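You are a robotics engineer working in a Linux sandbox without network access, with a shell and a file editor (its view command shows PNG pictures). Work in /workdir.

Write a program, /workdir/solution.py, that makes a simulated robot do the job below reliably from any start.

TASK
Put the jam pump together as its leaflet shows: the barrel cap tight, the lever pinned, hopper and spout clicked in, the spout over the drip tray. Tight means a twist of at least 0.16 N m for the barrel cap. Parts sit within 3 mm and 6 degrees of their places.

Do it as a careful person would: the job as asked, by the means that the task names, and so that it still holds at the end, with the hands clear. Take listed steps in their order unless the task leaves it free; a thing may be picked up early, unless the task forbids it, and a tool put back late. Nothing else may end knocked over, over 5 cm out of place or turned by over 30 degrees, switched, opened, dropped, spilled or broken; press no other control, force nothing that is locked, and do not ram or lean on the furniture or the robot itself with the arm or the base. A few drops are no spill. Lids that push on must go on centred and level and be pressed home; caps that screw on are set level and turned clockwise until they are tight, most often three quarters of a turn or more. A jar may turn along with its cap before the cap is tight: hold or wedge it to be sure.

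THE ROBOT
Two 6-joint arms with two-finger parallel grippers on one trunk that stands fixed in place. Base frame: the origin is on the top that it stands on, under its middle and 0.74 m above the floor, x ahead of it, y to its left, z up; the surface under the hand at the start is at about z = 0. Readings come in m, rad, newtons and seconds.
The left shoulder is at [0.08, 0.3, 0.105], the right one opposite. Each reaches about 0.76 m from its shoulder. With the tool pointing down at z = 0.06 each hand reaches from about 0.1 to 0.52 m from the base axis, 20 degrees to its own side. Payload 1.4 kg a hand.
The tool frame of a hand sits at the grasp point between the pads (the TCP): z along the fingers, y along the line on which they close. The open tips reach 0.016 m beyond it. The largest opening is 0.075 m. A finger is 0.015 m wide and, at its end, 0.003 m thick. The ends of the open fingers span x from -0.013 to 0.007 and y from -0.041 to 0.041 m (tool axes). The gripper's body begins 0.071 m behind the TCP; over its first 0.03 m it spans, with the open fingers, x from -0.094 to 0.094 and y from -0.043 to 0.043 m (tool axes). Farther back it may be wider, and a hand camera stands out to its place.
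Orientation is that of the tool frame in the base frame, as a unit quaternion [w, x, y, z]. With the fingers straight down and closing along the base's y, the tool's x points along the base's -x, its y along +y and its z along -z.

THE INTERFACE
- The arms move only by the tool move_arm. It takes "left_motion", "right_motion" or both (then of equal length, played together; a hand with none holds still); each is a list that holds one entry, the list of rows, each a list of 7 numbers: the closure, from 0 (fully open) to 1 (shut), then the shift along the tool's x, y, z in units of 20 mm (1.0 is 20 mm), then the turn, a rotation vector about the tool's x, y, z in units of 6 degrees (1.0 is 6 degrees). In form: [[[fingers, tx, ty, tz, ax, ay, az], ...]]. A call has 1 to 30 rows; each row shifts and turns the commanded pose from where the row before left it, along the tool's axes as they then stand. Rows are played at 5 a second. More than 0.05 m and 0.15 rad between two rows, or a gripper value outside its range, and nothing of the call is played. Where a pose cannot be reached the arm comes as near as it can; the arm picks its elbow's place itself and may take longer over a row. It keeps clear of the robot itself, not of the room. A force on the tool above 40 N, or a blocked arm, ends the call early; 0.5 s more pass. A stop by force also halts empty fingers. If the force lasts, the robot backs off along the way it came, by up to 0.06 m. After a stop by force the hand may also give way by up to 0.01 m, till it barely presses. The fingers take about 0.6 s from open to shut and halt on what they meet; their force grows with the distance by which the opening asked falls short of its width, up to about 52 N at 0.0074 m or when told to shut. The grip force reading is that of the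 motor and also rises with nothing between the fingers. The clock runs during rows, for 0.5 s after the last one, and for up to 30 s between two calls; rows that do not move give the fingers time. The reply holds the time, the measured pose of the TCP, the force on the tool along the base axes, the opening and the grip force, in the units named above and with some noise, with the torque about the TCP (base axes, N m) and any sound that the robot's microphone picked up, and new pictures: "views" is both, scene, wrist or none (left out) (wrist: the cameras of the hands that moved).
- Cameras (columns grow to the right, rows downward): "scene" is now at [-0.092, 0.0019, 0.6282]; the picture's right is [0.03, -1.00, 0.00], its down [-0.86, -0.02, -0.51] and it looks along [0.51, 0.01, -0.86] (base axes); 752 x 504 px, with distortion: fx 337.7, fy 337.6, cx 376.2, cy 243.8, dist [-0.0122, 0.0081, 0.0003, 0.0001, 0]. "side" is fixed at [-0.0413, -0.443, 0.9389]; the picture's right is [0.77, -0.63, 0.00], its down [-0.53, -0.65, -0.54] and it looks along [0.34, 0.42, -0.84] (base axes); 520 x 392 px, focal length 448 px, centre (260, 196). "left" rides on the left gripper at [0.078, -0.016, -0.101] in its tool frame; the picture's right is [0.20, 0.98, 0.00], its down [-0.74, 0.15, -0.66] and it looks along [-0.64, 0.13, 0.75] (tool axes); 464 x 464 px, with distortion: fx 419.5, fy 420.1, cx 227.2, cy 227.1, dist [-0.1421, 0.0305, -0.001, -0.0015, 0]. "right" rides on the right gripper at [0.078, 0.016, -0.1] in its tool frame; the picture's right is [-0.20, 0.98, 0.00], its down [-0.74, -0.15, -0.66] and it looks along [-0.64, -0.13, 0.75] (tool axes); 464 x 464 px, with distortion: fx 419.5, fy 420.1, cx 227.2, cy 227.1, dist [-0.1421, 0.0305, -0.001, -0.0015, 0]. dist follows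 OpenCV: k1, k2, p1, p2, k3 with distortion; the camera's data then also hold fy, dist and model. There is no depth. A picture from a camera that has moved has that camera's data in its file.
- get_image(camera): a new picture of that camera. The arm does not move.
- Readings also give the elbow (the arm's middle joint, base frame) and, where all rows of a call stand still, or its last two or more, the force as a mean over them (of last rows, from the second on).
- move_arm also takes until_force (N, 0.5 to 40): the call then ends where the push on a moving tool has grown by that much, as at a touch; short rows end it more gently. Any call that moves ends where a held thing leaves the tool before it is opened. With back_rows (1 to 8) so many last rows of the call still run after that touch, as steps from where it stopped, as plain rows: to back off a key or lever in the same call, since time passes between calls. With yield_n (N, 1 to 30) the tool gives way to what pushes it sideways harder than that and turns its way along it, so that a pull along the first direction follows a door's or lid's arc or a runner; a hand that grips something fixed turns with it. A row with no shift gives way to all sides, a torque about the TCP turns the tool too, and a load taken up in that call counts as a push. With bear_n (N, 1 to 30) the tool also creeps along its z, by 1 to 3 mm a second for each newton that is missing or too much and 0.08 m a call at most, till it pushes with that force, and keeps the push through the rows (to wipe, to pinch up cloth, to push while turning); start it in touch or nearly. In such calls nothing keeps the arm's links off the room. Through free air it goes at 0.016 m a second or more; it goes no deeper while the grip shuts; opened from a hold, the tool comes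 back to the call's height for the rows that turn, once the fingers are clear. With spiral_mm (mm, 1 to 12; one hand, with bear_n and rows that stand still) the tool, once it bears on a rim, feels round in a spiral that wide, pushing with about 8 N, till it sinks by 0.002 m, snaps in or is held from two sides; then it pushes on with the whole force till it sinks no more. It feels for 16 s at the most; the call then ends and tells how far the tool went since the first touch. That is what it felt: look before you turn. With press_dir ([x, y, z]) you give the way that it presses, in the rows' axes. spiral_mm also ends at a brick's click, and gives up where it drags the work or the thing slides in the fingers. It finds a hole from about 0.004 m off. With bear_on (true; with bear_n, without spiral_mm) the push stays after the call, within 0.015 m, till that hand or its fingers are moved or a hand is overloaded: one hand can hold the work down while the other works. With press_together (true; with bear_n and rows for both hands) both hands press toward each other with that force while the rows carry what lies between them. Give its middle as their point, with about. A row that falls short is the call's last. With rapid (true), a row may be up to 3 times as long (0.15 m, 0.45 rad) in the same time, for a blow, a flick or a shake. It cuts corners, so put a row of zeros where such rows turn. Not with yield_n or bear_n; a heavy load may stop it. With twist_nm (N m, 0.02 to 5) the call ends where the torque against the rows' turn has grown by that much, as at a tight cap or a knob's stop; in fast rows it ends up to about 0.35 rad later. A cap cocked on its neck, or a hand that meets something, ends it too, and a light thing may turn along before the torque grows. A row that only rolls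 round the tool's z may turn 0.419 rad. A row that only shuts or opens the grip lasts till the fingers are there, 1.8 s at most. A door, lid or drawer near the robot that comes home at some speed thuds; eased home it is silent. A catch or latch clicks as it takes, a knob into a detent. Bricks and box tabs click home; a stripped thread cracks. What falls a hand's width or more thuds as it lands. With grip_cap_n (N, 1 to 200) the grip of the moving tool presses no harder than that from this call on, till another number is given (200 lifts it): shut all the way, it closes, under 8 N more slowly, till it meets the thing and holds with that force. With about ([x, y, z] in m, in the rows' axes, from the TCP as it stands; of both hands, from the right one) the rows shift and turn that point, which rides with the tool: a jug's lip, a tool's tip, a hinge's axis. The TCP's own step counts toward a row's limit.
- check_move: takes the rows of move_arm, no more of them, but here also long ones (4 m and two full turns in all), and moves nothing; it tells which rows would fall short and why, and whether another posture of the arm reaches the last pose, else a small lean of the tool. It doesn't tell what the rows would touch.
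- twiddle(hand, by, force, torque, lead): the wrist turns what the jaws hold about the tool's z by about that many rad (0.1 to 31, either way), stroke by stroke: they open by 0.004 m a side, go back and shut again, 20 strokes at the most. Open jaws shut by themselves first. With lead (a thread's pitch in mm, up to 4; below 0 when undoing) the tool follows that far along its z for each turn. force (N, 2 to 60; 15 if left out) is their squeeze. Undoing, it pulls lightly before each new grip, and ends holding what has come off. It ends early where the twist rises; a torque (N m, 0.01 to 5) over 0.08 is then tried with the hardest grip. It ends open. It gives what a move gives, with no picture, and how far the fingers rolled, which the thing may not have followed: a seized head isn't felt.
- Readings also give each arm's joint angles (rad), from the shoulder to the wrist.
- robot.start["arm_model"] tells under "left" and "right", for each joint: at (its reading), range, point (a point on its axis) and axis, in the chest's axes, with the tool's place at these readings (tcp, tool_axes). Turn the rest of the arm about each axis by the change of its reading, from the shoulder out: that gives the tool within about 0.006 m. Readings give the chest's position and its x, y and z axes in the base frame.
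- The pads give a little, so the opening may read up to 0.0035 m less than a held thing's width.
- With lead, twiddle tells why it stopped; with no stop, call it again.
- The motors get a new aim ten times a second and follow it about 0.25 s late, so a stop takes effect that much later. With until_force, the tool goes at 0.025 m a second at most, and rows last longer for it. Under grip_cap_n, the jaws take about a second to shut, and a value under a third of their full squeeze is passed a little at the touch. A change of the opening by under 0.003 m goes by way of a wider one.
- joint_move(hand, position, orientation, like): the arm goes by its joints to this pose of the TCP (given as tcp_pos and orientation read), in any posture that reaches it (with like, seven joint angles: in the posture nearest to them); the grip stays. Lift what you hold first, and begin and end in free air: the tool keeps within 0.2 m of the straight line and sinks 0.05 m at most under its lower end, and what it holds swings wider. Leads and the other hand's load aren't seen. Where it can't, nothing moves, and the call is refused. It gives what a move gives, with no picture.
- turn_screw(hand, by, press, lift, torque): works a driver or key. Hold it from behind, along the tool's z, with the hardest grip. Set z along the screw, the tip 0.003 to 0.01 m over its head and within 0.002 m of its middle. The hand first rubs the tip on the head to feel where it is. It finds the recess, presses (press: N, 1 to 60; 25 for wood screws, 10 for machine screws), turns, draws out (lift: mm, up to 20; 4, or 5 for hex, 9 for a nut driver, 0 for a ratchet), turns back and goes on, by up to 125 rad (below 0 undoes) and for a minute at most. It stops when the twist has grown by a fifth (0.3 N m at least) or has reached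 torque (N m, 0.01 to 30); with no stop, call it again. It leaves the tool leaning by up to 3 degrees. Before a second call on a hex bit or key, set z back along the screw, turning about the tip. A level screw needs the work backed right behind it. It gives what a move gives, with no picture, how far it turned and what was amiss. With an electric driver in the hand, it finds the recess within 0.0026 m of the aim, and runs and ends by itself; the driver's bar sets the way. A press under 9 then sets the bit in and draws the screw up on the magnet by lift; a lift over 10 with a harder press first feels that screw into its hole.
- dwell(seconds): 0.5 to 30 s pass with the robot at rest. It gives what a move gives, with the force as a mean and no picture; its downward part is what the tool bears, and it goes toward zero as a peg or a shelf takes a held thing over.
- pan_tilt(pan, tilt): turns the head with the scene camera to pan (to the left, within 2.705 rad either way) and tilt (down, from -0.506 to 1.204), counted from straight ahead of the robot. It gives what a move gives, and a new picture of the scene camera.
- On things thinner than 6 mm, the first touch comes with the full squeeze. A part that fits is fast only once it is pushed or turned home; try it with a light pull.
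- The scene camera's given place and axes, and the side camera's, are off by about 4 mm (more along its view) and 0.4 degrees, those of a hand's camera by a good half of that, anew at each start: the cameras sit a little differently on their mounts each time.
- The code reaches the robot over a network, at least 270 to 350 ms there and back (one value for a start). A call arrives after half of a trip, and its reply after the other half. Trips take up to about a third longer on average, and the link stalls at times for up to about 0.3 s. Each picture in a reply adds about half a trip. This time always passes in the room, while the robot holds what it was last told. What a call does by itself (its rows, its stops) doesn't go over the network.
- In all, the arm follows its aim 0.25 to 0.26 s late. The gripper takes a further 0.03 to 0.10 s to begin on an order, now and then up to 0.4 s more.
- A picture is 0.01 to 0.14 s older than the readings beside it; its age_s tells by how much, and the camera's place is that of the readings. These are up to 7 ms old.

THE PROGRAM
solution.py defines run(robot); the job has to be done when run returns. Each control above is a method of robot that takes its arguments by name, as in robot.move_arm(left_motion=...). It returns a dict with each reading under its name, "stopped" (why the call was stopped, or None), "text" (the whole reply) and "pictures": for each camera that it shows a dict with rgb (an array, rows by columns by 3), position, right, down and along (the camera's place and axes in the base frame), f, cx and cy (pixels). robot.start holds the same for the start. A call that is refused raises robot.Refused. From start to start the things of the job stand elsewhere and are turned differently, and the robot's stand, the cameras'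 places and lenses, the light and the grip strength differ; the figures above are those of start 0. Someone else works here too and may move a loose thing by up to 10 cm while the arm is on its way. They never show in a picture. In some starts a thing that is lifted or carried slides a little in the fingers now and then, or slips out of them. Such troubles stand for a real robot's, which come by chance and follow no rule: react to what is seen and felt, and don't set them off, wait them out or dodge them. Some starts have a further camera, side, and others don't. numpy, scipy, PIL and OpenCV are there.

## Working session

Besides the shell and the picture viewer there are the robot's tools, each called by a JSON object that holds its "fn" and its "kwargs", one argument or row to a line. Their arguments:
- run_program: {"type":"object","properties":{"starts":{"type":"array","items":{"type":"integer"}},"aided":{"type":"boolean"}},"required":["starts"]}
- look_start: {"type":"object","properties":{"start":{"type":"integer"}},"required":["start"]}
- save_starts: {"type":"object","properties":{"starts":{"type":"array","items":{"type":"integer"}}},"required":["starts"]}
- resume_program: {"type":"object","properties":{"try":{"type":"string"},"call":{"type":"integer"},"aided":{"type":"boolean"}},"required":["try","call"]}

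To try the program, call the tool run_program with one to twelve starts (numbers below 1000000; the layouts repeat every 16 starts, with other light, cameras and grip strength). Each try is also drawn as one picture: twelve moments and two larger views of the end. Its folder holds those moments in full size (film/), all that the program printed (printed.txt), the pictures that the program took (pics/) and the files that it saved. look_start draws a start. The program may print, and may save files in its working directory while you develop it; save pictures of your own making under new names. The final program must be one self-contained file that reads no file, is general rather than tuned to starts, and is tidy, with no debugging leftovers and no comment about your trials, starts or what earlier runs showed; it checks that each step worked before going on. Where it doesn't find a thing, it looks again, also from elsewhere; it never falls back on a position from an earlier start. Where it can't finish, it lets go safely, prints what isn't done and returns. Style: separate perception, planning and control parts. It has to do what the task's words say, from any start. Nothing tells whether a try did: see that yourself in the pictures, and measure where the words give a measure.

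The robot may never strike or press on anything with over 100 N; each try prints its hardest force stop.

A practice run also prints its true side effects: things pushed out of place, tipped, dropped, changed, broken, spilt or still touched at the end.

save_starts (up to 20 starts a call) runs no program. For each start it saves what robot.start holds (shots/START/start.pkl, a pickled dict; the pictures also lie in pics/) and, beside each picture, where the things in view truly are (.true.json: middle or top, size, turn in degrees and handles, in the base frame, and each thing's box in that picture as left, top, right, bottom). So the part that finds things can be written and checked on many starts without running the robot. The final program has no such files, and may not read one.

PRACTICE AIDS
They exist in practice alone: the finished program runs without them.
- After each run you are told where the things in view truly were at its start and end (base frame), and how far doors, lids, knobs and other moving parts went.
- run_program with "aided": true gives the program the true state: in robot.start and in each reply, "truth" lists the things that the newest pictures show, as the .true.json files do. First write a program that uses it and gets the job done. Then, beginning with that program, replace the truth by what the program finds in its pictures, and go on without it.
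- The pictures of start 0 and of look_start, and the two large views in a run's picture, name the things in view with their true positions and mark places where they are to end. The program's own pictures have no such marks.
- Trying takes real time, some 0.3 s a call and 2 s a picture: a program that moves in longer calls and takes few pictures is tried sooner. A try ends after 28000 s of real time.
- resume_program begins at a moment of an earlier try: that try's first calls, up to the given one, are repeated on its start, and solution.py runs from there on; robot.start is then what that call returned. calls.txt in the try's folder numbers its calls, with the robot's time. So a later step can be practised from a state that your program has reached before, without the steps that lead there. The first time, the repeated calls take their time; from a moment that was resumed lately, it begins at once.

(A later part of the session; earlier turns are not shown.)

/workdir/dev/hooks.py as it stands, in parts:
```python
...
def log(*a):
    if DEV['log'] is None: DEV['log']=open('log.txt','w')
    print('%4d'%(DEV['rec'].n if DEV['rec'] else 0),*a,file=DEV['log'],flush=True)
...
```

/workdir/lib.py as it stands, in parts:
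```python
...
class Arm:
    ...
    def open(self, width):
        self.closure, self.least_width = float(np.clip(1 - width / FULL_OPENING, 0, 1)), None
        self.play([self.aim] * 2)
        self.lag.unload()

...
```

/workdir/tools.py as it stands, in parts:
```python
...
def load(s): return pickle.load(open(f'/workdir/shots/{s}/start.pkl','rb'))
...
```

```bash
cd /workdir; cat src/44_planner.py; cat dev/hooks.py dev/main1.py dev/off.py; cat mk.sh build.sh
```

```text
# ======================================================================================
# Planning, part 3: choosing hands, grasps, resting places and views
# ======================================================================================

def lines(tools, direction, distances):
    """Poses (tools, distances, 4, 4) that lie so far along a direction from each tool pose."""
    out = np.repeat(tools[:, None], len(distances), 1)
    out[..., :3, 3] += np.outer(distances, direction)
    return out


def leaned(tools, lean, opening):
    """The tool poses tipped sideways about the fingertips, and raised so that the lower tip is as high as before."""
    out = tools.copy()
    for tool, result in zip(tools, out) if lean else ():
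        tips = pose(apply(tool, 0.011 * EZ))
        result[:] = tips @ turn(unit(np.cross(tool[:3, 1], EZ)), lean) @ inv(tips) @ tool
        result[2, 3] += max(0.0, opening / 2 * abs(math.sin(lean)) - MM)
    return out


def together(first, second):
    """The rating of two moves that both have to work."""
    worse = np.minimum(first, second)
    return worse + 0.08 * np.where(worse > 0, np.maximum(first, second), 0)


@dataclasses.dataclass
class Move:
    """One hand takes a part, unless it holds it already, and carries it to the pump or to a resting place."""
    step: Step
    rating: float = -9.0
    hand: str = None
    turn: np.ndarray = None     # the turn of the part's frame in which the grasp is given
    grasp: np.ndarray = None
    opening: float = 0.0
    lean: float = 0.0
    rest: np.ndarray = None
    meeting: np.ndarray = None  # where the other hand holds the part out
    carries: bool = True

    def tool(self, lying):
        return leaned((lying @ self.turn @ self.grasp)[None], self.lean, self.opening)[0]


class GraspRater:
    """Rates ways of taking and placing a part with one hand; a rating above 0 is feasible, above 1 easy."""

    LEAST = np.array([0.0005, 0.006, 0.014])
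    AMPLE = np.array([0.008, 0.026, 0.035])

    def __init__(self, room, step):
        self.room, self.step = room, step

    def rate(self, line, opening):
        q = self.room.model.joints(line)
        rating = np.full(len(line), -9.0)
        margin = (joint_margin(q).min(1) - 0.06) / 0.3
        able = margin > 0
        if able.any():
            gaps = self.room.clearances(q[able].reshape(-1, 6), opening, skip=(self.step.name,), low=True)
            gaps = gaps.reshape(able.sum(), -1, 3).min(1)
            shares = np.minimum(np.c_[(gaps - self.LEAST) / (self.AMPLE - self.LEAST), margin[able]], 1)
            ease = shares.mean(1) - 0.15 * np.abs(q[able, 0, 4:]).sum(1) - 0.5 * np.abs(line[able, 0, 2, 2] + 0.92)
            rating[able] = shares.min(1) * (1 + 0.5 * np.maximum(ease, 0))
        return rating

    def _best(self, frame, turns, grasp, purpose, rate):
        """For each of the part's grasps, or for the given one, its best rating over the part's turns, and that turn."""
        tools, worths = map(np.array, zip(*(self.step.grasps if grasp is None else [(grasp, (1, 1))])))
        ratings = rate((frame @ turns[None] @ tools[:, None]).reshape(-1, 4, 4)).reshape(len(tools), -1)
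        return np.minimum(ratings.max(1), ratings.max(1) * worths[:, purpose]), turns[ratings.argmax(1)]

    def picks(self, lying, opening, lean=0.0, grasp=None):
        return self._best(lying, self.step.turns, grasp, 0, lambda tools: self.rate(
            lines(leaned(tools, lean, opening), EZ, (0, 0.015, 0.03, STANDOFF)), opening))

    def places(self, base, grasp=None):
        step = self.step
        back = step.hollow + np.array([0, 0.3, 0.6, 1.0]) * (step.entry + 0.03)
        return self._best(base @ step.goal, step.goal_turns, grasp, 1, lambda tools: self.rate(
            lines(tools, -base[:3, :3] @ step.way, back), step.loose))


def hand_gaps(holder, holder_opening, tools, opening):
    """The room between a hand that holds a part and another at each of these poses, on their ways in and out."""
    def room(shape, shape_poses, spheres_opening, sphere_poses):
        centres = arm_spheres("left", np.tile(np.eye(4), (7, 1, 1)), spheres_opening)[:HAND_END]
        relative = np.linalg.inv(shape_poses) @ sphere_poses
        points = centres @ relative[..., :3, :3].swapaxes(-1, -2) + relative[..., None, :3, 3]
        gaps = shape.distance(points.reshape(-1, 3)).reshape(len(tools), -1, HAND_END) - SPHERE_RADII[:HAND_END]
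        return (gaps - 0.008 * (np.arange(HAND_END) >= FINGERS_END)).min((1, 2))

    takers = lines(tools, EZ, (0, 0.02, STANDOFF, 0))
    holders = np.array([holder, holder, holder, holder @ pose(-0.025 * EZ)])
    return np.minimum(room(gripper_shape(holder_opening), holders, opening, takers),
                      room(gripper_shape(opening), takers, holder_opening, holders))


class Planner:
    """Decides on the next move toward a step, from what is believed about the room."""

    def __init__(self, belief):
        self.belief, self.clutter, self.floor, self.random = belief, [], 0.0, np.random.default_rng(0)

    def room(self, hand, without=(), other_posture=None):
        room = Room(self.belief, hand, self.clutter, self.floor, other_posture)
        for name in without:
            room.bodies.pop(name, None)
        return room

    def rater(self, hand, step, without=()):
        return GraspRater(self.room(hand, without, PARKED), step)

    def _places(self, step):
        return {hand: self.rater(hand, step, (step.name,)).places(self.belief.where("base"))[0] for hand in HANDS}

    def _takes(self, step, without=()):
        """Rows of each grasp's rating and turn, with hand, opening and lean; awkward ones only where needed."""
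        holder, count = self.belief.parents[step.name], len(step.grasps)
        if holder in HANDS:
            return [(np.r_[np.full(count - 1, -9.0), 1.5], np.tile(np.eye(4), (count, 1, 1)), holder, 0.0, 0.0)]
        lying, out, narrow = self.belief.where(step.name), [], step.width + 0.014
        for opening, lean, worth in ((step.wide, 0, 1.0), (narrow, 0, 0.8), (narrow, 9, 0.7), (narrow, -9, 0.7)):
            if not out or max(row[0].max() for row in out) < worth:
                for hand in HANDS:
                    ratings, turns = self.rater(hand, step, without).picks(lying, opening, lean * DEG)
                    out.append((np.minimum(ratings, worth * ratings), turns, hand, opening, lean * DEG))
        return sorted(out, key=lambda row: -row[0].max())

    @staticmethod
    def _choose(step, takes, onward, rest=None):
        """The best of the takes, given for each hand how well each grasp serves afterwards."""
        best = Move(step)
        for ratings, turns, hand, opening, lean in takes:
            ratings = together(ratings, onward[hand])
            k = ratings.argmax()
            if ratings[k] > best.rating:
                best = Move(step, ratings[k], hand, turns[k], step.grasps[k][0], opening, lean, rest)
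        return best

    def resting_places(self, step, hand, away_from=None):
        """Free spots on the table, the roomiest and handiest first; the top-heavy spout rests in its socket."""
        if step.name == "spout":
            yield from (self.belief.where("base") @ rest for rest in SPOUT_RESTS)
            return
        room = self.room(hand, (step.name, "other arm", "other hand"))
        spots = np.array([(x, y, 0.012) for x in np.arange(0.13, 0.48, 0.02) for y in np.arange(-0.56, 0.57, 0.02)])
        low, high = SHAPES[step.name].bounds
        free = room.distance(spots) - min(0.04, (high - low)[:2].min() / 2)
        reach = np.array([np.linalg.norm(spots - arm_root(h), axis=1) for h in (hand, OTHER[hand])])
        score = np.minimum(free, 0.06) - 0.3 * np.abs(reach[0] - 0.32) - 0.1 * np.abs(reach[1] - 0.32)
        if away_from is not None:
            score -= np.linalg.norm(spots - away_from, axis=1) < 0.2
        middle = pose(-(low + high) / 2 * (1, 1, 0))
        for _ in range(8):
            x, y, _ = spot = spots[score.argmax()]
            score[np.linalg.norm(spots - spot, axis=1) < 0.06] = -9
            for yaw in np.arange(1 if len(step.turns) > 2 else 12 // len(step.turns)) * math.pi / 6:
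                frame = flat_pose(x, y, yaw) @ middle
                if room.distance(apply(frame, SHAPES[step.name].cloud)).min() > 0.022:
                    yield frame

    def _by_way_of_rest(self, step, takes, away_from=None):
        """The best move to a resting place from which the part can go to the pump, if need be by a second one."""
        raters, best, rests = [self.rater(hand, step, (step.name,)) for hand in HANDS], Move(step), []
        places = np.array(list(self._places(step).values()))

        def option(rest, there, onward):
            move = self._choose(step, takes, dict(zip(HANDS, there)), rest)
            move.rating = float(together(move.rating, onward))
            return max(best, move, key=lambda choice: choice.rating)

        for rest in self.resting_places(step, takes[0][2], away_from):
            there = np.array([rater.picks(rest, step.wide)[0] for rater in raters])
            rests.append((rest, there, together(there, places).max()))
            best = option(*rests[-1])
            if best.rating > min(takes[0][0].max(), 1.2) + 0.1:
                break
        for rest, there, _ in rests if best.rating < 0.15 else ():
            best = option(rest, there, 0.5 * max(min(together(there, then).max(), onward) for _, then, onward in rests))
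        return best

    def _handover(self, step, giver, hold, width):
        """The best way for the other hand to take over a part that the giver holds with the grasp hold."""
        taker, giver_model = OTHER[giver], self.belief.arm(giver)
        turns, grasps_, onward = map(np.array, zip(*((spin, grasp, max(rating, 0.4 * worth[0])) for spin in step.turns[::2]
                                                    for (grasp, worth), rating in zip(step.grasps, self._places(step)[taker]))))
        ratings = np.minimum(onward, (hand_gaps(hold, width + 0.012, turns @ grasps_, step.wide) - 0.002) / 0.012)
        kept = np.argsort(-ratings * self.random.uniform(0.7, 1, len(ratings)))[:30]
        middles = self.random.uniform((0.16, -0.16, 0.16), (0.42, 0.16, 0.36), (6000, 3))
        tools = np.tile(np.eye(4), (len(middles), 1, 1))
        tools[:, :3, :3], tools[:, :3, 3] = Rotation.random(len(middles), self.random).as_matrix(), middles
        q = giver_model.joints(tools)
        fine = (joint_margin(q) > 0.25) & (joint_margin(giver_model.joints(tools @ pose(-STANDOFF * EZ))) > 0.15)
        fine[fine] = (self.room(giver, (step.name,), PARKED).clearances(q[fine], width) > (0.07, 0.04, 0.03)).all(1)
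        meetings, q = tools[fine] @ inv(hold), q[fine]
        margins = joint_margin(self.belief.arm(taker).joints(meetings[:, None] @ (turns @ grasps_)[kept]))
        promise = np.minimum(margins / 0.4, ratings[kept]) + 0.2 * np.minimum(margins, 0.6) - meetings[:, None, 2, 3]
        best = Move(step)
        for m in np.argsort(-promise.max(1))[:25]:
            k = kept[promise[m].argmax()]
            rater = GraspRater(self.room(taker, (step.name, "other hand"), q[m]), step)
            line = lines((meetings[m] @ turns[k] @ grasps_[k])[None], meetings[m][:3, 2], (0, STANDOFF / 2, STANDOFF))
            rating = float(together(rater.rate(line, step.wide)[0], ratings[k])) - 0.3 * meetings[m][2, 3]
            if rating > best.rating:
                best = Move(step, rating, taker, turns[k], grasps_[k], step.wide, meeting=meetings[m], carries=False)
        return best

    def _pinch(self, step, without=()):
        """The best pinch of a toppled part from which the other hand can take it over."""
        options, best = [], Move(step)
        for pinch in pinch_steps(step, self.belief.where(step.name)):
            for ratings, turns, hand, opening, lean in self._takes(pinch, without):
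                options += [Move(pinch, ratings[k], hand, turns[k], pinch.grasps[k][0], opening, lean, carries=False)
                            for k in np.argsort(-ratings)[:3] if ratings[k] > 0]
        for move in sorted(options, key=lambda option: -option.rating)[:8]:
            if move.rating > best.rating + 0.2:
                move.rating = min(move.rating, self._handover(step, move.hand, move.grasp, move.step.width).rating)
                best = max(best, move, key=lambda choice: choice.rating)
        return best

    def _as_held(self, step):
        """The step with the present grasp as the last of its grasps, if a hand holds the part."""
        if self.belief.parents[step.name] not in HANDS:
            return step
        return dataclasses.replace(step, grasps=step.grasps + [(inv(self.belief.local(step.name)), (1, 1))])

    def _is_toppled(self, name):
        return name != "ball" and self.belief.parents[name] is None and tilt_of(self.belief.where(name)) > 25 * DEG

    def _reach(self, step, without=()):
        """How well the part can be picked up."""
        steps = pinch_steps(step, self.belief.where(step.name)) if self._is_toppled(step.name) else [step]
        return max((self._takes(each, without)[0][0].max() for each in steps), default=-9.0)

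    def _clearing(self, step):
        """A move that takes away a neighbour which keeps the fingers from the part, or None."""
        reach, here = self._reach(step), self.belief.where(step.name)[:3, 3]
        for other in self.belief.things() if reach < 0.25 else ():
            if other in STEP and other not in (step.name, "spout") and self.belief.parents[other] is None \
                    and np.linalg.norm(self.belief.where(other)[:3, 3] - here) < 0.2 and not self._is_toppled(other) \
                    and self._reach(step, (other,)) > max(reach, 0) + 0.25:
                aside = self.put_aside(STEP[other], here)
                if aside.rating > 0.2:
                    return aside
        return None

    def put_aside(self, step, away_from=None):
        step = self._as_held(step)
        return self._by_way_of_rest(step, self._takes(step), away_from)

    def hand_over(self, step):
        giver = self.belief.parents[step.name]
        return self._handover(step, giver, inv(self.belief.local(step.name)), self.belief.openings[giver])

    def next_move(self, step):
        """The part goes straight to the pump if it can, else by way of a rest, or what blocks it is moved."""
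        if self.belief.parents[step.name] is None:
            clearing = self._clearing(step)
            if clearing or self._is_toppled(step.name):
                return clearing or self._pinch(step)
        held = self._as_held(step)
        takes = self._takes(held)
        best = self._choose(held, takes, self._places(held))
        if best.rating < 0.45:
            resting = self._by_way_of_rest(held, takes)
            best = resting if resting.rating > best.rating + 0.25 or best.rating <= 0 else best
        return best

    def views(self, hand, target, nearest, farthest, lowest=0.3):
        """Free postures in which the hand's camera looks at a point from such a distance and at least so steeply."""
        room, cameras = self.room(hand, other_posture=PARKED), []
        heading = math.atan2(*(target - arm_root(hand))[1::-1])
        for distance, elevation, side, roll, nod in self.random.uniform(
                (nearest, lowest, -1.8, -1.2, 0.0), (farthest, 1.5, 1.8, 1.2, 0.25), (1500, 5)):
            axes = rot(EZ * (heading + side)) @ rot(EY * (elevation + math.pi / 2))
            cameras.append(pose(target - distance * axes[:, 2], axes @ rot(EZ * (math.pi / 2 + roll)) @ rot(-EX * nod)))
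        q = room.model.joints(np.array(cameras) @ inv(self.belief.local(hand + " camera")))
        q = q[joint_margin(q) > 0.12]
        return q[(room.clearances(q, FULL_OPENING) > (0.035, 0.04, 0.022)).all(1)] if len(q) else q



# ---------------------------------------------------------------- dev only
import pickle, os, time, traceback, copy
np.set_printoptions(linewidth=200,suppress=True,precision=1)
NAME={'jam pump base':'base','drip tray':'tray','valve ball':'ball','valve cage':'cage','pump piston':'piston','barrel cap':'cap','pump lever':'lever','hinge pin':'pin','filling spout':'spout','jam hopper':'hopper','hopper lid':'lid'}
def truepose(t):
    n=t['name']; yaw=t['yaw']*DEG; off=0
    if n in('jam pump base','drip tray'): yaw+=np.pi/2
    if n=='pump lever': yaw+=np.pi/2; off=(.0715,0,0)
    if n=='hinge pin': yaw+=np.pi/2; off=(0,-.0055,0)
    if n=='filling spout': yaw+=np.pi/2; off=(.0255,0,0)
    if n=='leaflet': yaw+=np.pi/2; off=(-.0965,0,0)
    return flat_pose(*t['centre'][:2],yaw)@pose(off)
class Rec:
    def __init__(s,robot,n=0): s.robot=robot; s.start=robot.start; s.Refused=robot.Refused; s.n=n; s.f=open('rec.pkl','wb'); pickle.dump((0,'start',{},robot.start),s.f); s.truth={}; s.note(robot.start)
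    def note(s,r):
        for t in r.get('truth') or []: s.truth[NAME.get(t['name'],t['name'])]=t
    def __getattr__(s,k):
        def f(**a):
            if s.n>DEV.get('most',1150): log('GUARD'); raise Halt
            r=getattr(s.robot,k)(**a); s.n+=1; pickle.dump((s.n,k,a,r),s.f); s.f.flush(); s.note(r); DEV['r']=r
            extra=[l for l in r['text'].split('\n') if not l.startswith(('t:','left','right','chest','head','pictures'))]
            if extra or r.get('stopped'): log('   TEXT',' | '.join(extra)[:160])
            return r
        return f
DEV={'log':None,'rec':None,'depth':0}
def log(*a):
    if DEV['log'] is None: DEV['log']=open('log.txt','w')
    print('%4d'%(DEV['rec'].n if DEV['rec'] else 0),*a,file=DEV['log'],flush=True)
def desc(tool,base=np.eye(4)):
    R=base[:3,:3].T@tool[:3,:3]; y=R[:,1]; az=math.atan2(-y[0],y[1]); z=rot(-EZ*az)@R[:,2]
    return '%d/%d%s'%(round(az/DEG),round(math.atan2(z[0],-z[2])/DEG),'' if abs(y[2])<.02 else '/%d'%round(math.asin(y[2])/DEG))
def p6(F): v=log6(F); return '%s %s'%(v[:3]*1000,v[3:]/DEG)
def wrapm(cls,name):
    def deco(g):
        orig=getattr(cls,name); setattr(cls,name,lambda s,*a,**k: g(orig,s,*a,**k))
    return deco
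def centre(b,name):
    lo,hi=SHAPES[name].bounds; return apply(b.where(name),(-.0255,0,.0205) if name=='spout' else (lo+hi)/2)
def relerr(b,name):
    "belief minus truth of the part's middle, less the same for the base, in base axes"
    T=DEV['rec'].truth if DEV['rec'] else {}
    if name not in T or 'base' not in T or 'base' not in b.parents: return ''
    e=centre(b,name)-T[name]['centre']; return 'vs truth %s'%(b.where('base')[:3,:3].T@(e-(name!='base')*(centre(b,'base')-T['base']['centre'])*(1,1,0))*1000)
@wrapm(Tracker,'_accept')
def _(o,s,p,name,f,*a):
    b=s.belief; e,c=b.expect(p.camera,name); r=o(s,p,name,f,*a)
    pickle.dump((DEV['rec'].n if DEV['rec'] else 0,p.camera,name,e,f and f.placed,bool(r)),DEV.setdefault('fitfile',None) or DEV.update(fitfile=open('fits.pkl','wb')) or DEV['fitfile']); DEV['fitfile'].flush()
    log('     fit',p.camera[0],name,'OK ' if r else 'BAD',f and 'sup %.2f n %d sur %.1f d %s'%(f.support,f.count,f.surprise,p6(inv(e)@f.placed)),relerr(b,name))
    return r
@wrapm(Arm,'settle')
def _(o,s,tool,point=np.zeros(3),*a,**k):
    n=DEV['rec'].n; o(s,tool,point,*a,**k); log('    settle %d calls'%(DEV['rec'].n-n),(apply(s.tool,point)-apply(tool,point))*1000,'%.2f deg'%(gap(s.tool,tool)[1]/DEG),'sag',(s.lag.mean[:,0]/DEG*10).round(),'play',(s.lag.mean[:,1]/DEG*10).round())
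@wrapm(Arm,'bear')
def _(o,s,tool,point,force,*a):
    r=o(s,tool,point,force,*a); B=s.belief.where('base'); log('    bear F%.1f'%np.linalg.norm(force),'at',apply(inv(B)@r,point)*1000,'off',B[:3,:3].T@(apply(r,point)-apply(tool,point))*1000,'rot',B[:3,:3].T@r[:3,:3]@rotvec(inv(tool)@r)/DEG,'Fread',B[:3,:3].T@DEV['r'][s.hand+'_contact_force'],'w %.1f'%(s.width*1000),'Tz %.2f'%DEV['r'][s.hand+'_ft_torque'][2]); return r
@wrapm(Arm,'shut')
def _(o,s,f,w):
    r=o(s,f,w); log('    shut w %.1f F %.1f'%(s.width*1000,DEV['r'][s.hand+'_grasp_force']),r); return r
@wrapm(Hands,'route')
def _(o,s,h,g):
    t=time.time(); r=o(s,h,g); log('    route',h,r and len(r),'%.1fs'%(time.time()-t)); return r
@wrapm(Job,'_next_move')
def _(o,s,st):
    t=time.time(); m=o(s,st); log('  MOVE',m.step.name,'%.2f'%m.rating,m.hand,m.hand and (desc(m.tool(s.belief.where(m.step.name))),m.grasp[:3,3]*1000),m.rest is not None and (m.rest[:2,3]*1000,round(yaw_of(m.rest)/DEG)),'' if m.carries else 'PINCH' if m.meeting is None else 'MEET '+p6(m.meeting),'%.1fs'%(time.time()-t)); return m
def terr(name,F):
    T=DEV['rec'].truth if DEV['rec'] else {}
    if name not in T: return ''
    lo,hi=SHAPES[name].bounds; return 'err %.0f tilt %.0f/%s'%(np.linalg.norm(apply(F,(lo+hi)/2)-T[name]['centre'])*1000,tilt_of(F)/DEG,T[name].get('tilt'))+('' if name in ROUND_AXIS else ' yaw %.0f'%(wrap(yaw_of(F)-yaw_of(truepose(T[name])))/DEG))
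@wrapm(Finder,'_convinces')
def _(o,s,seen):
    r=o(s,seen); log('   sight',seen.name,'%.2f'%seen.score,'YES' if r else 'no ','close' if seen.is_close else 'far',terr(seen.name,seen.frame)); return r
@wrapm(Finder,'scan')
def _(o,s,p):
    t=time.time(); o(s,p); log('  scan',p.camera,'missing',s.missing,'%.1fs'%(time.time()-t))
@wrapm(Finder,'focus')
def _(o,s):
    r=o(s); log('  focus',r*1000); return r
@wrapm(Finder,'lose')
def _(o,s,n):
    log('  LOSE',n,DEV['rec'].truth.get(n)); o(s,n)
@wrapm(Finder,'shows_ball')
def _(o,s,p):
    r=o(s,p); log('   ball shows',r); return r
@wrapm(Tracker,'misses')
def _(o,s,p,n):
    f=s.fit(p,n); r=o(s,p,n); log('   misses',n,r,f and 'sup %.2f n %d sur %.1f'%(f.support,f.count,f.surprise)); return r
@wrapm(Scout,'inspect')
def _(o,s,st,*a):
    r=o(s,st,*a); log('  INSPECT',st.name,r,np.array(st.misfit(s.belief.local(st.name)))*(1000,1000,1/DEG),truemis(st)); return r
def truemis(st):
    T=DEV['rec'].truth
    if st.name not in T: return ''
    B=truepose(T['base']); lo,hi=SHAPES[st.name].bounds; t=T[st.name]
    return 'TRUE off %s tilt %s'%((apply(inv(B),t['centre'])-apply(st.home,(lo+hi)/2))*1000,t.get('tilt'))+('' if st.name in ROUND_AXIS else ' yaw %.0f'%(wrap(yaw_of(truepose(t))-yaw_of(B))/DEG))
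_oldinit=Trouble.__init__
def _tinit(s,*a): _oldinit(s,*a); log('TROUBLE',*a)
Trouble.__init__=_tinit
@wrapm(Hands,'push')
def _(o,s,h,*a):
    n=s.belief.held(h); log('   push',n,desc(s.arms[h].tool,s.belief.where('base')),'in hand',p6(s.belief.local(n)),relerr(s.belief,n)); o(s,h,*a)
@wrapm(Hands,'insert')
def _(o,s,h,st):
    r=o(s,h,st); log('   inserted',st.name,'short %.1f'%(r*1000),DEV['rec'].truth.get(st.name,{}).get('foot_top_z')); return r
@wrapm(Arm,'sweep')
def _(o,s,tools,*a,**k):
    y=s.tool; r=o(s,tools,*a,**k); log('    sweep %d rows %.0f deg'%(len(tools),gap(y,s.tool)[1]/DEG),'F',DEV['r'][s.hand+'_contact_force'],'Tz',s.twist,'z %.1f'%(s.tool[2,3]*1000)); return r
def checkpoint(J,tag):
    L=J.link; lens={h:{k:v for k,v in vars(p).items() if k not in('tone','_edge_maps','rgb')} for h,p in J.scout.lenses.items()}
    pickle.dump((DEV['rec'].n,vars(J.belief),{h:(a.aim,a.closure,a.least_width,vars(a.lag)) for h,a in L.arms.items()},[(sh.bounds,F) for sh,F in J.planner.clutter],
                 {k:getattr(J.finder,k) for k in('area','cells','chances','upset')},lens,[st.name for st in J.to_do]),open('ck_%s.pkl'%tag,'wb')); log('CHECKPOINT',tag,'cpu %.0f'%time.process_time())
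def restore(J,ck):
    vars(J.belief).update(ck[1]); vars(J.finder).update(ck[4]); J.to_do=[STEP[n] for n in ck[6]]
    for h,(aim,cl,lw,lag) in ck[2].items(): a=J.link.arms[h]; a.aim,a.closure,a.least_width=aim,cl,lw; vars(a.lag).update(lag)
    for (lo,hi),F in ck[3]: sh=Shape(); sh.box(*np.c_[lo,hi].ravel()*1000); J.planner.clutter.append((sh,F))
    for h,d in ck[5].items(): p=Picture.__new__(Picture); vars(p).update(d); J.scout.lenses[h]=p
@wrapm(Finder,'scan')
def _(o,s,p):
    T=DEV['rec'].truth; b=s.belief
    pickle.dump(dict(n=DEV['rec'].n,cam=p.camera,data=DEV['r']['pictures'][p.camera.split()[0]],blocked=np.packbits(p.blocked),camera=b.where(p.camera),area=s.area,things={n:b.where(n) for n in b.things()},truth=copy.deepcopy(T),missing=s.missing),open('scan_%03d.pkl'%DEV['rec'].n,'wb')); o(s,p)
class Halt(Exception): pass
def run(robot):
    cfg=DEV['cfg']=eval(open('/workdir/dev/cfg.txt').read()); ck=cfg.get('ck') and pickle.load(open('/workdir/runs/%s/ck_%s.pkl'%cfg['ck'],'rb'))
    rec=DEV['rec']=Rec(robot,ck[0] if ck else 0); DEV['r']=robot.start; J=Job(rec)
    if ck: restore(J,ck); J.scout.wake=lambda:None; J.scout.survey=lambda:True
    persist=J._persist
    def p(action):
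        if isinstance(action,functools.partial):
            name=J.to_do[0].name; checkpoint(J,name)
            if name=='tray':
                for n in J.belief.things(): log('   belief',n,terr(n,J.belief.where(n)))
                log('   clutter',[(tuple((F[:2,3]*1000).round()),tuple((sh.bounds[1]*(2000,2000,1000)).round())) for sh,F in J.planner.clutter].__repr__().replace('np.float64','').replace('.0',''))
            if cfg.get('stop')==name: raise Halt
            if cfg.get('before'): exec(open('/workdir/dev/'+cfg['before']).read(),globals()); before(J,name)
            log('STEP',name)
        persist(action)
    J._persist=p
    try: J.run(); log('END',[st.name for st in J.to_do],[truemis(st) for st in STEPS])
    except Halt: pass
    except Exception: log(traceback.format_exc()); print('CRASH')
"offline: J=job(run,tag) restores a checkpoint without a robot; upto(run,n) replays a run to call n"
import sys,os,pickle; sys.path.insert(0,'/workdir')
from dev.rec import read
os.makedirs('/workdir/tmp/off',exist_ok=True); os.chdir('/workdir/tmp/off')
from solution import *
import solution as S
class Stub:
    class Refused(Exception): pass
def job(run,tag):
    ck=pickle.load(open(f'/workdir/runs/{run}/ck_{tag}.pkl','rb')); R=read(run); st=Stub()
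    st.start=[r for n,k,a,r in R if n<=ck[0]][-1]; rec=DEV['rec']=Rec(st,ck[0]); DEV['r']=st.start
    for n,k,a,r in R:
        if n<=ck[0]: rec.note(r)
    J=Job(rec); restore(J,ck); J.R={n:r for n,k,a,r in R}; return J
#!/bin/bash
# dev build; argument: cfg dict
cd /workdir; ./build.sh; cat lib.py dev/hooks.py dev/main1.py > solution.py; echo "${1:-dict()}" > dev/cfg.txt; python -c "import solution"
#!/bin/bash
cd /workdir; cat src/[0-9]*.py > lib.py
```

```bash
cd /workdir; cat dev/t_drift.py; cat src/10_geometry.py | sed -n 1,195p
```

```text
import sys; sys.path.insert(0,'/workdir')
from dev.rec import read
from lib import *
np.set_printoptions(linewidth=200,suppress=True,precision=1)
run=sys.argv[1]; R=read(run)
for h in HANDS:
    cmd=forward(h,joints_of(R[0][3],h)); last=-99; print(h)
    for n,k,a,r in R[1:]:
        if k=='move_arm' and h+'_motion' in a:
            rows=a[h+'_motion'][0]
            for x in rows: cmd=cmd@exp6(np.r_[np.array(x[1:4])*.02,np.array(x[4:])*6*DEG])
            q=joints_of(r,h); T=forward(h,q)
            if r['stopped'] or 'out of reach' in r['text']: cmd=T; print(n,'STOP')
            free=r[h+'_grasp_force']<3 and r[h+'_width']>0.01
            if free and ((r.get('pictures') and n>last+25) or np.abs(q-PARKED).max()<0.05):
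                last=n; print(n,'P' if np.abs(q-PARKED).max()<0.05 else ' ','at',T[:3,3]*1000,'cmd-meas',(cmd[:3,3]-T[:3,3])*1000,rotvec(cmd[:3,:3]@T[:3,:3].T)/DEG,'joints',((inverse(h,cmd)-q)/DEG*10).round())
# ======================================================================================
# Geometry: rigid transforms and the arms' kinematics
# ======================================================================================

MM = 1e-3
DEG = math.pi / 180
EX, EY, EZ = np.eye(3)
HANDS = ("left", "right")
SIDE = {"left": -1.0, "right": 1.0}
OTHER = {"left": "right", "right": "left"}


def unit(v):
    return np.asarray(v, float) / np.linalg.norm(v)


def wrap(angle):
    return (angle + math.pi) % (2 * math.pi) - math.pi


def skew(v):
    return np.array([[0, -v[2], v[1]], [v[2], 0, -v[0]], [-v[1], v[0], 0.0]])


def rot(vector):
    return cv2.Rodrigues(np.asarray(vector, float))[0]


def rotvec(matrix):
    return Rotation.from_matrix(matrix[:3, :3]).as_rotvec()


def rot_between(a, b):
    """The smallest rotation that takes direction a to direction b."""
    axis = np.cross(a, b)
    return rot(axis / (np.linalg.norm(axis) + 1e-12) * math.atan2(np.linalg.norm(axis), np.dot(a, b)))


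def pose(position=(0, 0, 0), rotation=None):
    out = np.eye(4)
    out[:3, 3] = position
    if rotation is not None:
        out[:3, :3] = rotation
    return out


def flat_pose(x, y, yaw, z=0.0):
    return pose((x, y, z), rot(EZ * yaw))


def turn(axis, angle):
    return pose(rotation=rot(np.asarray(axis, float) * angle))


def inv(frame):
    return pose(-frame[:3, :3].T @ frame[:3, 3], frame[:3, :3].T)


def apply(frame, points):
    return np.asarray(points, float) @ frame[:3, :3].T + frame[:3, 3]


def yaw_of(frame):
    return math.atan2(frame[1, 0], frame[0, 0])


def tilt_of(frame):
    return math.acos(np.clip(frame[2, 2], -1, 1))


def exp6(delta):
    return pose(delta[:3], rot(delta[3:]))


def log6(frame):
    return np.r_[frame[:3, 3], rotvec(frame)]


def adjoint(frame):
    """Carries a small motion from the frame's own axes to those that the frame is given in."""
    out = np.zeros((6, 6))
    out[:3, :3] = out[3:, 3:] = frame[:3, :3]
    out[:3, 3:] = skew(frame[:3, 3]) @ frame[:3, :3]
    return out


def spread(shift, angle):
    """Covariance of a pose from its standard deviations in mm and degrees."""
    return np.diag(np.r_[np.ones(3) * shift * MM, np.ones(3) * angle * DEG] ** 2)


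def blend(a, b, share):
    return pose(a[:3, 3] + share * (b[:3, 3] - a[:3, 3]), a[:3, :3] @ rot(share * rotvec(inv(a) @ b)))


def gap(a, b):
    """Distance and angle between two poses."""
    return np.linalg.norm(a[:3, 3] - b[:3, 3]), np.linalg.norm(rotvec(inv(a) @ b))


def shifted(frame, offset):
    return pose(frame[:3, 3] + offset, frame[:3, :3])


UPPER_ARM, FOREARM, FOREARM_BEND, WRIST_LINK = 0.264, math.hypot(0.06, 0.245), math.atan2(0.06, 0.245), 0.074
WRIST_TO_TCP = np.array([0.044, 0.0, 0.1663])
JOINT_LOW = np.array([-2.583, -1.536, 0.035, -1.536, -1.536, -2.059])
JOINT_HIGH = np.array([3.019, 2.059, 3.054, 1.536, 1.536, 2.059])


def arm_root(hand):
    return np.array([0.06, -0.3 * SIDE[hand], 0.0])


def _axis_rotations(axis, angles):
    i, j = (axis + 1) % 3, (axis + 2) % 3
    out = np.zeros(np.shape(angles) + (3, 3))
    out[..., axis, axis] = 1
    out[..., i, i] = out[..., j, j] = np.cos(angles)
    out[..., j, i] = np.sin(angles)
    out[..., i, j] = -out[..., j, i]
    return out


def link_frames(hand, q):
    """Frames (..., 7, 4, 4) at the six joints and at the TCP, for joint angles (..., 6)."""
    q, s = np.asarray(q, float), SIDE[hand]
    chain = ((arm_root(hand), 2, s * q[..., 0]), ((0.02, 0, 0.105), 1, q[..., 1]), ((0, 0, UPPER_ARM), 1, q[..., 2]),
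             ((-0.06, 0, 0.245), 1, q[..., 3]), ((0, 0, WRIST_LINK), 0, s * q[..., 4]), ((0, 0, 0), 2, s * q[..., 5]),
             (WRIST_TO_TCP, 2, 0 * q[..., 5]))
    out = np.zeros(q.shape[:-1] + (7, 4, 4))
    out[..., 3, 3] = 1
    rotation, position = np.eye(3), np.zeros(3)
    for k, (offset, axis, angle) in enumerate(chain):
        position = position + rotation @ np.asarray(offset, float)
        rotation = rotation @ _axis_rotations(axis, angle)
        out[..., k, :3, :3], out[..., k, :3, 3] = rotation, position
    return out


def forward(hand, q):
    return link_frames(hand, q)[..., 6, :, :]


def inverse(hand, tool):
    """Joint angles (..., 6) for tool poses (..., 4, 4); NaN where the arm is too short."""
    s, rotation = SIDE[hand], tool[..., :3, :3]
    wrist = tool[..., :3, 3] - rotation @ WRIST_TO_TCP - arm_root(hand)
    swing = np.arctan2(wrist[..., 1], wrist[..., 0])
    m = _axis_rotations(2, -swing) @ rotation
    pitch = (np.arctan2(m[..., 0, 2], m[..., 2, 2]) + 0.5) % (2 * math.pi) - 0.5
    out = np.hypot(wrist[..., 0], wrist[..., 1]) - 0.02 - WRIST_LINK * np.sin(pitch)
    up = wrist[..., 2] - 0.105 - WRIST_LINK * np.cos(pitch)
    cosine = (out ** 2 + up ** 2 - UPPER_ARM ** 2 - FOREARM ** 2) / (2 * UPPER_ARM * FOREARM)
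    bend = np.where(np.abs(cosine) <= 1, np.arccos(np.clip(cosine, -1, 1)), np.nan)
    lean = np.arctan2(out, up) - np.arctan2(FOREARM * np.sin(bend), UPPER_ARM + FOREARM * np.cos(bend))
    elbow = bend + FOREARM_BEND
    return np.stack([s * swing, lean, elbow, pitch - lean - elbow, s * np.arcsin(np.clip(-m[..., 1, 2], -1, 1)),
                     s * np.arctan2(m[..., 1, 0], m[..., 1, 1])], -1)


def joint_margin(q):
    """How far the joints are from their ends, in rad; a nearly straight elbow counts as an end."""
    room = np.minimum(q - JOINT_LOW, JOINT_HIGH - q)
    room[..., 2] = np.minimum(room[..., 2], 0.5 * (q[..., 2] - FOREARM_BEND - 0.15))
    return np.nan_to_num(room.min(-1), nan=-1.0)



STIFFNESS = np.array([80.0, 80.0, 80.0, 10.0, 10.0, 10.0])
LINK_MASSES = ((1, (0, 0, 0.13), 1.5), (2, (-0.05, 0, 0.13), 1.0), (3, (-0.03, 0, 0.04), 0.45),
               (4, (0, 0, 0.01), 0.37), (5, (0, 0, 0.07), 0.7))


def joint_axes(hand, frames):
    s = SIDE[hand]
    return np.stack([sign * frames[..., k, :3, axis]
                     for k, (axis, sign) in enumerate(((2, s), (1, 1), (1, 1), (1, 1), (0, s), (2, s)))], -2)


def arm_jacobian(hand, frames, point):
    """Velocity of a point that rides with the tool, and the tool's rate of turn, for each joint."""
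    axes = joint_axes(hand, frames)
    return np.r_[np.cross(axes, point - frames[:6, :3, 3]).T, axes.T]


def gravity_torques(hand, frames):
    axes, torques = joint_axes(hand, frames), np.zeros(frames.shape[:-3] + (6,))
    for link, centre, mass in LINK_MASSES:
        where = frames[..., link, :3, :3] @ np.array(centre) + frames[..., link, :3, 3]
        lever, axis = where[..., None, :] - frames[..., :link + 1, :3, 3], axes[..., :link + 1, :]
        torques[..., :link + 1] += 9.81 * mass * (axis[..., 1] * lever[..., 0] - axis[..., 0] * lever[..., 1])
    return torques
```

```bash
cd /workdir; python dev/t_drift.py 019_start53 | head -90
```

```text
left
1   at [396.  296.9 121.1] cmd-meas [ 0.1  0.2 -0. ] [ 0.1 -0.   0. ] joints [-0.  0. -0. -0.  1.  0.]
5 P at [306.6 300.2 441.8] cmd-meas [0.1 0.3 0.9] [ 0.1 -0.5  0. ] joints [-0. -3.  4. -6.  0. -1.]
24 P at [307.7 300.1 444. ] cmd-meas [-1.   0.4 -1.3] [ 0.3 -0.1 -0.1] joints [-1. -5.  7. -3. -1. -3.]
44 P at [308.3 301.6 439.1] cmd-meas [0.4 0.5 0.5] [ 0.1 -0.5 -0.2] joints [-4. -3.  6. -7. -6. -3.]
45 P at [306.6 301.1 442.9] cmd-meas [ 0.  -0.6 -0.2] [ 0.3 -0.1 -0.3] joints [ 1. -2.  3. -2. -1. -4.]
92   at [337.1  -0.4  72.6] cmd-meas [-1.2 -0.6  1.9] [-0.1 -0.1  0.1] joints [ 2. -2. -2.  4.  1.  3.]
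95 P at [308.3 299.3 441.6] cmd-meas [-1.9  0.7  0.4] [ 0.1  0.1 -0. ] joints [-4. -1. -3.  4. -4. -2.]
118 P at [307.6 298.8 442.3] cmd-meas [-1.2  1.2 -0.3] [-0.   0.2 -0. ] joints [-7. -0. -2.  4. -7. -2.]
157   at [450.3 -26.  155.9] cmd-meas [-0.7 -0.3 -1.2] [ 0.3  0.4 -0.1] joints [ 1.  3. -4.  5. -1.  0.]
160 P at [307.  299.8 442.4] cmd-meas [-0.5  0.2 -0.7] [ 0.3  0.2 -0.1] joints [ 0. -0.  0.  2.  0. -3.]
488 P at [306.4 300.3 442.4] cmd-meas [ 0.1 -0.3 -0.7] [ 0.2  0.2 -0.2] joints [ 1.  1. -0.  1.  0. -2.]
538   at [385.9 -54.9 140.3] cmd-meas [-2.4 -0.2  2.2] [-0.4 -0.4  0.2] joints [ 3. -7.  7. -4.  3.  5.]
575 P at [306.6 298.5 441.8] cmd-meas [-0.7  1.4  0.3] [-0.1 -0.1  0. ] joints [-9. -1. -0.  0. -9. -1.]
right
3   at [ 398.7 -297.1  126.1] cmd-meas [ 0.  -0.2 -0. ] [-0. -0. -0.] joints [-0. -0.  0. -0.  0. -0.]
6 P at [ 307.2 -300.6  441.4] cmd-meas [-1.1 -0.2 -0.6] [ 0.  -0.2 -0.1] joints [ 1. -5.  6. -3.  2.  1.]
32   at [ 309.6 -121.3  136.2] cmd-meas [ 0.2 -0.1  0.9] [ 0.3 -0.  -0.2] joints [-1. -2.  1. -2. -2.  3.]
38 P at [ 307.7 -301.1  440. ] cmd-meas [-1.6  0.4  0.7] [ 0.1  0.1 -0.1] joints [ 4.  1. -5.  6.  5.  2.]
50 P at [ 305.5 -299.6  440.1] cmd-meas [ 0.6 -1.1  0.7] [-0.2 -0.2  0.1] joints [-6.  0.  0. -3. -6. -4.]
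94 P at [ 305.3 -300.1  441.3] cmd-meas [ 0.8 -0.7 -0.5] [-0.2 -0.   0.1] joints [-4. -0.  3. -3. -5. -3.]
119 P at [ 306.4 -298.4  441.7] cmd-meas [-0.7 -1.6  0.6] [ 0.1 -0.2 -0.1] joints [-9. -2.  0. -1. -7. -2.]
159 P at [ 305.4 -299.5  442.9] cmd-meas [ 0.3 -0.5 -0.6] [-0.   0.1 -0. ] joints [-3.  0.  1. -0. -2. -1.]
202   at [ 384.8 -135.   201.7] cmd-meas [ 1.2 -0.2 -0.9] [-0.1  0.2 -0.1] joints [-1.  4. -3.  2. -0. -0.]
330   at [ 389.7 -145.2  167.7] cmd-meas [-0.3  2.4 -1.1] [ 0.   0.1 -0. ] joints [ 3.  1.  2. -3. -0.  4.]
366   at [196.6 -73.4  71.1] cmd-meas [-1.4  2.6  0.9] [ 0.  -0.2  0.1] joints [ 5.  1. -4.  1.  1.  5.]
419   at [ 417.  -138.3  209.2] cmd-meas [-2.3  2.3 -1.3] [-0.2  0.1  0.1] joints [ 6. -1.  3.  1.  3.  4.]
481   at [ 451.8 -235.1  146.5] cmd-meas [-3.2  1.4 -0.1] [ 0.6 -0.1  0. ] joints [ 1. -8. 10. -4. -4.  3.]
489 P at [ 307.6 -302.   442.4] cmd-meas [-1.9  2.3 -0.9] [-0.   0.1 -0.1] joints [15. -4.  3.  1. 16.  4.]
574 P at [ 308.4 -301.9  441.4] cmd-meas [-2.7  2.1  0. ] [ 0.  -0.1 -0.1] joints [13. -4.  1.  2. 13.  4.]
609   at [387.5 -71.3 125. ] cmd-meas [-2.   1.5 -1.4] [-0.2  0.2 -0. ] joints [3. 1. 2. 1. 1. 3.]
649   at [430.  -10.  203.7] cmd-meas [-1.7  2.6 -2.2] [-0.2  0.2  0.1] joints [4. 2. 0. 0. 3. 3.]
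692   at [459.7 -43.6 230.5] cmd-meas [-1.7  1.3 -0.7] [-0.3  0.3 -0.2] joints [ 4.  2. -3.  5.  5.  3.]
693 P at [ 310.  -300.3  443.1] cmd-meas [-4.3  0.3 -0.8] [-0.   0.2 -0. ] joints [ 2. -5.  1.  7.  2.  0.]
```

```bash
cd /workdir; grep -n "joint_move" -r dev/*.py runs/010*/*.py 2>/dev/null | head; ls runs/010*; grep -n "joint_move" runs/010*/calls.txt | head -8; cat dev/replay.py dev/rec.py dev/tr.py
```

```text
dev/exp_sag.py:12:        r=robot.joint_move(hand=h,position=p,orientation=o)
runs/010_start2/solution.py:1046:        r=robot.joint_move(hand=h,position=p,orientation=o)
runs/010_start4/solution.py:1046:        r=robot.joint_move(hand=h,position=p,orientation=o)
runs/010_start2:
calls.txt
film
film.png
log.pkl
pics
printed.txt
solution.py

runs/010_start4:
calls.txt
film
film.png
log.pkl
pics
printed.txt
solution.py
runs/010_start2/calls.txt:3:3 3.7 s joint_move
runs/010_start2/calls.txt:53:53 107.1 s joint_move
runs/010_start4/calls.txt:3:3 4.2 s joint_move
runs/010_start4/calls.txt:53:53 113.3 s joint_move
"replays a run's replies through the dev build and dumps the inputs of every scan to tmp/scans"
import sys,os; sys.path.insert(0,'/workdir')
from dev.rec import read
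run=sys.argv[1]; R=read(run)
os.makedirs('/workdir/tmp/rp/'+run,exist_ok=True); os.chdir('/workdir/tmp/rp/'+run)
import solution as S, pickle, numpy as np
class Fake:
    class Refused(Exception): pass
    def __init__(s): s.start=R[0][3]; s.i=0
    def __getattr__(s,k):
        def f(**a):
            s.i+=1
            if s.i>=len(R): raise S.Halt
            n,kk,aa,r=R[s.i]
            if kk!=k or a.keys()!=aa.keys(): print('diverged',s.i); raise S.Halt
            return r
        return f
S.run(Fake())
import sys; sys.path.insert(0,'/workdir')
from dev.models import *
def read(run):
    f=open('/workdir/runs/%s/rec.pkl'%run,'rb'); out=[]
    while True:
        try: out.append(pickle.load(f))
        except EOFError: return out
def aims(R,h):
    cmd=forward(h,qof(R[0][3],h)); out=[]
    for n,k,a,r in R[1:]:
        if k=='move_arm' and h+'_motion' in a:
            rows=a[h+'_motion'][0]
            for x in rows: cmd=cmd@exp6(np.r_[np.array(x[1:4])*.02,np.array(x[4:])*6*DEG])
            out.append((n,len(rows),inverse(h,cmd),qof(r,h),r['t'],r))
            if r['stopped']: cmd=forward(h,qof(r,h))
    return out
if __name__=='__main__':
    R=read(sys.argv[1]); A=aims(R,sys.argv[2]); lo,hi=map(int,sys.argv[3:5])
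    for p,c in zip(A,A[1:]):
        if lo<=c[0]<=hi: print('%3d r%2d dt%4.1f'%(c[0],c[1],c[4]-p[4]),' | '.join('%5.2f %5.2f %5.2f'%(np.clip((c[2][j]-p[2][j])/DEG,-9.9,9.9),np.clip((c[3][j]-p[3][j])/DEG,-9.9,9.9),(c[2][j]-c[3][j])/DEG) for j in range(6)))
"usage: tr.py run hand lo hi [part] -> per call: rows, commanded and measured tool (nominal kinematics) relative to the first, width, sounds"
import sys; sys.path.insert(0,'/workdir')
from dev.rec import read
from lib import *
np.set_printoptions(linewidth=200,suppress=True,precision=1)
run,h,lo,hi=sys.argv[1],sys.argv[2],int(sys.argv[3]),int(sys.argv[4]); R=read(run); cmd=forward(h,joints_of(R[0][3],h)); T0=None
for n,k,a,r in R[1:]:
    if k=='move_arm' and h+'_motion' in a:
        rows=a[h+'_motion'][0]
        for x in rows: cmd=cmd@exp6(np.r_[np.array(x[1:4])*.02,np.array(x[4:])*6*DEG])
        T=forward(h,joints_of(r,h))
        if r['stopped']: cmd=T
        if lo<=n<=hi:
            T0=T if T0 is None else T0
            print(n,'rows',len(rows),'cl %.2f'%rows[-1][0],'w %.1f'%(r[h+'_width']*1000),'at(tool axes)',log6(inv(T0)@T)*(1000,1000,1000,57,57,57),'dz %.1f'%((T[2,3]-T0[2,3])*1000),'cmd-at',log6(inv(T)@cmd)[:3]*1000,re.findall('heard:.*',r['text']),[(t['centre'],t['tilt']) for t in r.get('truth') or [] if len(sys.argv)>5 and sys.argv[5] in t['name']][:1])
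```

```bash
cd /workdir; cat dev/exp_sag.py | head -30; sed -n 1,6p runs/010_start2/calls.txt; sed -n 51,55p runs/010_start2/calls.txt; python - <<'E'
import pickle
L=pickle.load(open('runs/010_start2/log.pkl','rb'))
print(type(L),len(L)); 
for x in L[:4]:
    print([ (y['text'] if isinstance(y,dict) else y) for y in (x if isinstance(x,(list,tuple)) else [x])][-1][:900])
E
```

```text
import pickle
def qof(r,h): return np.delete(r[h+'_joint angles'],2)-[0,0,0,0,np.pi/2,0]
def run(robot):
    L=[]; r=robot.start
    z=[[[0,0,0,0,0,0,0]]*2]
    r=robot.move_arm(left_motion=z,right_motion=z)
    for h in HANDS:
        print(h,robot.start[h+'_tcp_pos'],r[h+'_tcp_pos'],r[h+'_orientation'])
        r=robot.move_arm(**{h+'_motion':[[[0,0,0,-1,0,-1,0]]*3+[[0]*7]]})
        p,o=r[h+'_tcp_pos'],r[h+'_orientation']
        r=robot.joint_move(hand=h,position=p,orientation=o)
        print(p,o,'->',r[h+'_tcp_pos'],r[h+'_orientation'],r['t'],r['text'][-200:] if h=='left' else '')
        cmd=pose(p,Rotation.from_quat(np.roll(o,-1)).as_matrix()); aim=inverse(h,cmd); rng=np.random.default_rng(1)
        for k in range(24):
            while True:
                g=np.array([rng.uniform(-.3,.5),rng.uniform(-.8,.6),rng.uniform(.8,2),rng.uniform(-.3,1.2),rng.uniform(-.6,.6),rng.uniform(-1.5,1.5)])
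                qs=np.linspace(aim,g,30); c=arm_spheres(h,link_frames(h,qs),.075)[:,:HAND_END]
                if c[5:,:,2].min()>.13 and c[-1,:,2].min()>.2 and c[...,0].max()<.48 and c[...,0].min()>.17 and (-SIDE[h]*c[...,1]).min()>.05: break
            n=2
            while True:
                T=forward(h,np.linspace(aim,g,n)); d=[inv(a)@b for a,b in zip(T,T[1:])]; rows=[[0,*(x[:3,3]/.02),*(rotvec(x)/(6*DEG))] for x in d]
                if max(np.linalg.norm(x[:3,3]) for x in d)<.045 and max(np.linalg.norm(rotvec(x)) for x in d)<.14: break
                n+=1
            rows=[[float(v) for v in x] for x in rows]
            for i in range(0,len(rows),30): r=robot.move_arm(**{h+'_motion':[rows[i:i+30]]})
            q1=qof(r,h); t=r['text']
            r=robot.move_arm(**{h+'_motion':z}); 
            L.append((h,aim,g,q1,qof(r,h),r['stopped'],'reach' in t)); aim=g
    pickle.dump(L,open('log.pkl','wb'))
1 1.1 s move_arm
2 2.7 s move_arm
3 3.7 s joint_move
4 6.4 s move_arm
5 7.6 s move_arm
6 10.0 s move_arm
51 104.5 s move_arm
52 106.1 s move_arm
53 107.1 s joint_move
54 109.8 s move_arm
55 111.0 s move_arm
<class 'list'> 48Traceback (most recent call last):
  File "<stdin>", line 5, in <module>
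TypeError: 'bool' object is not subscriptable
```

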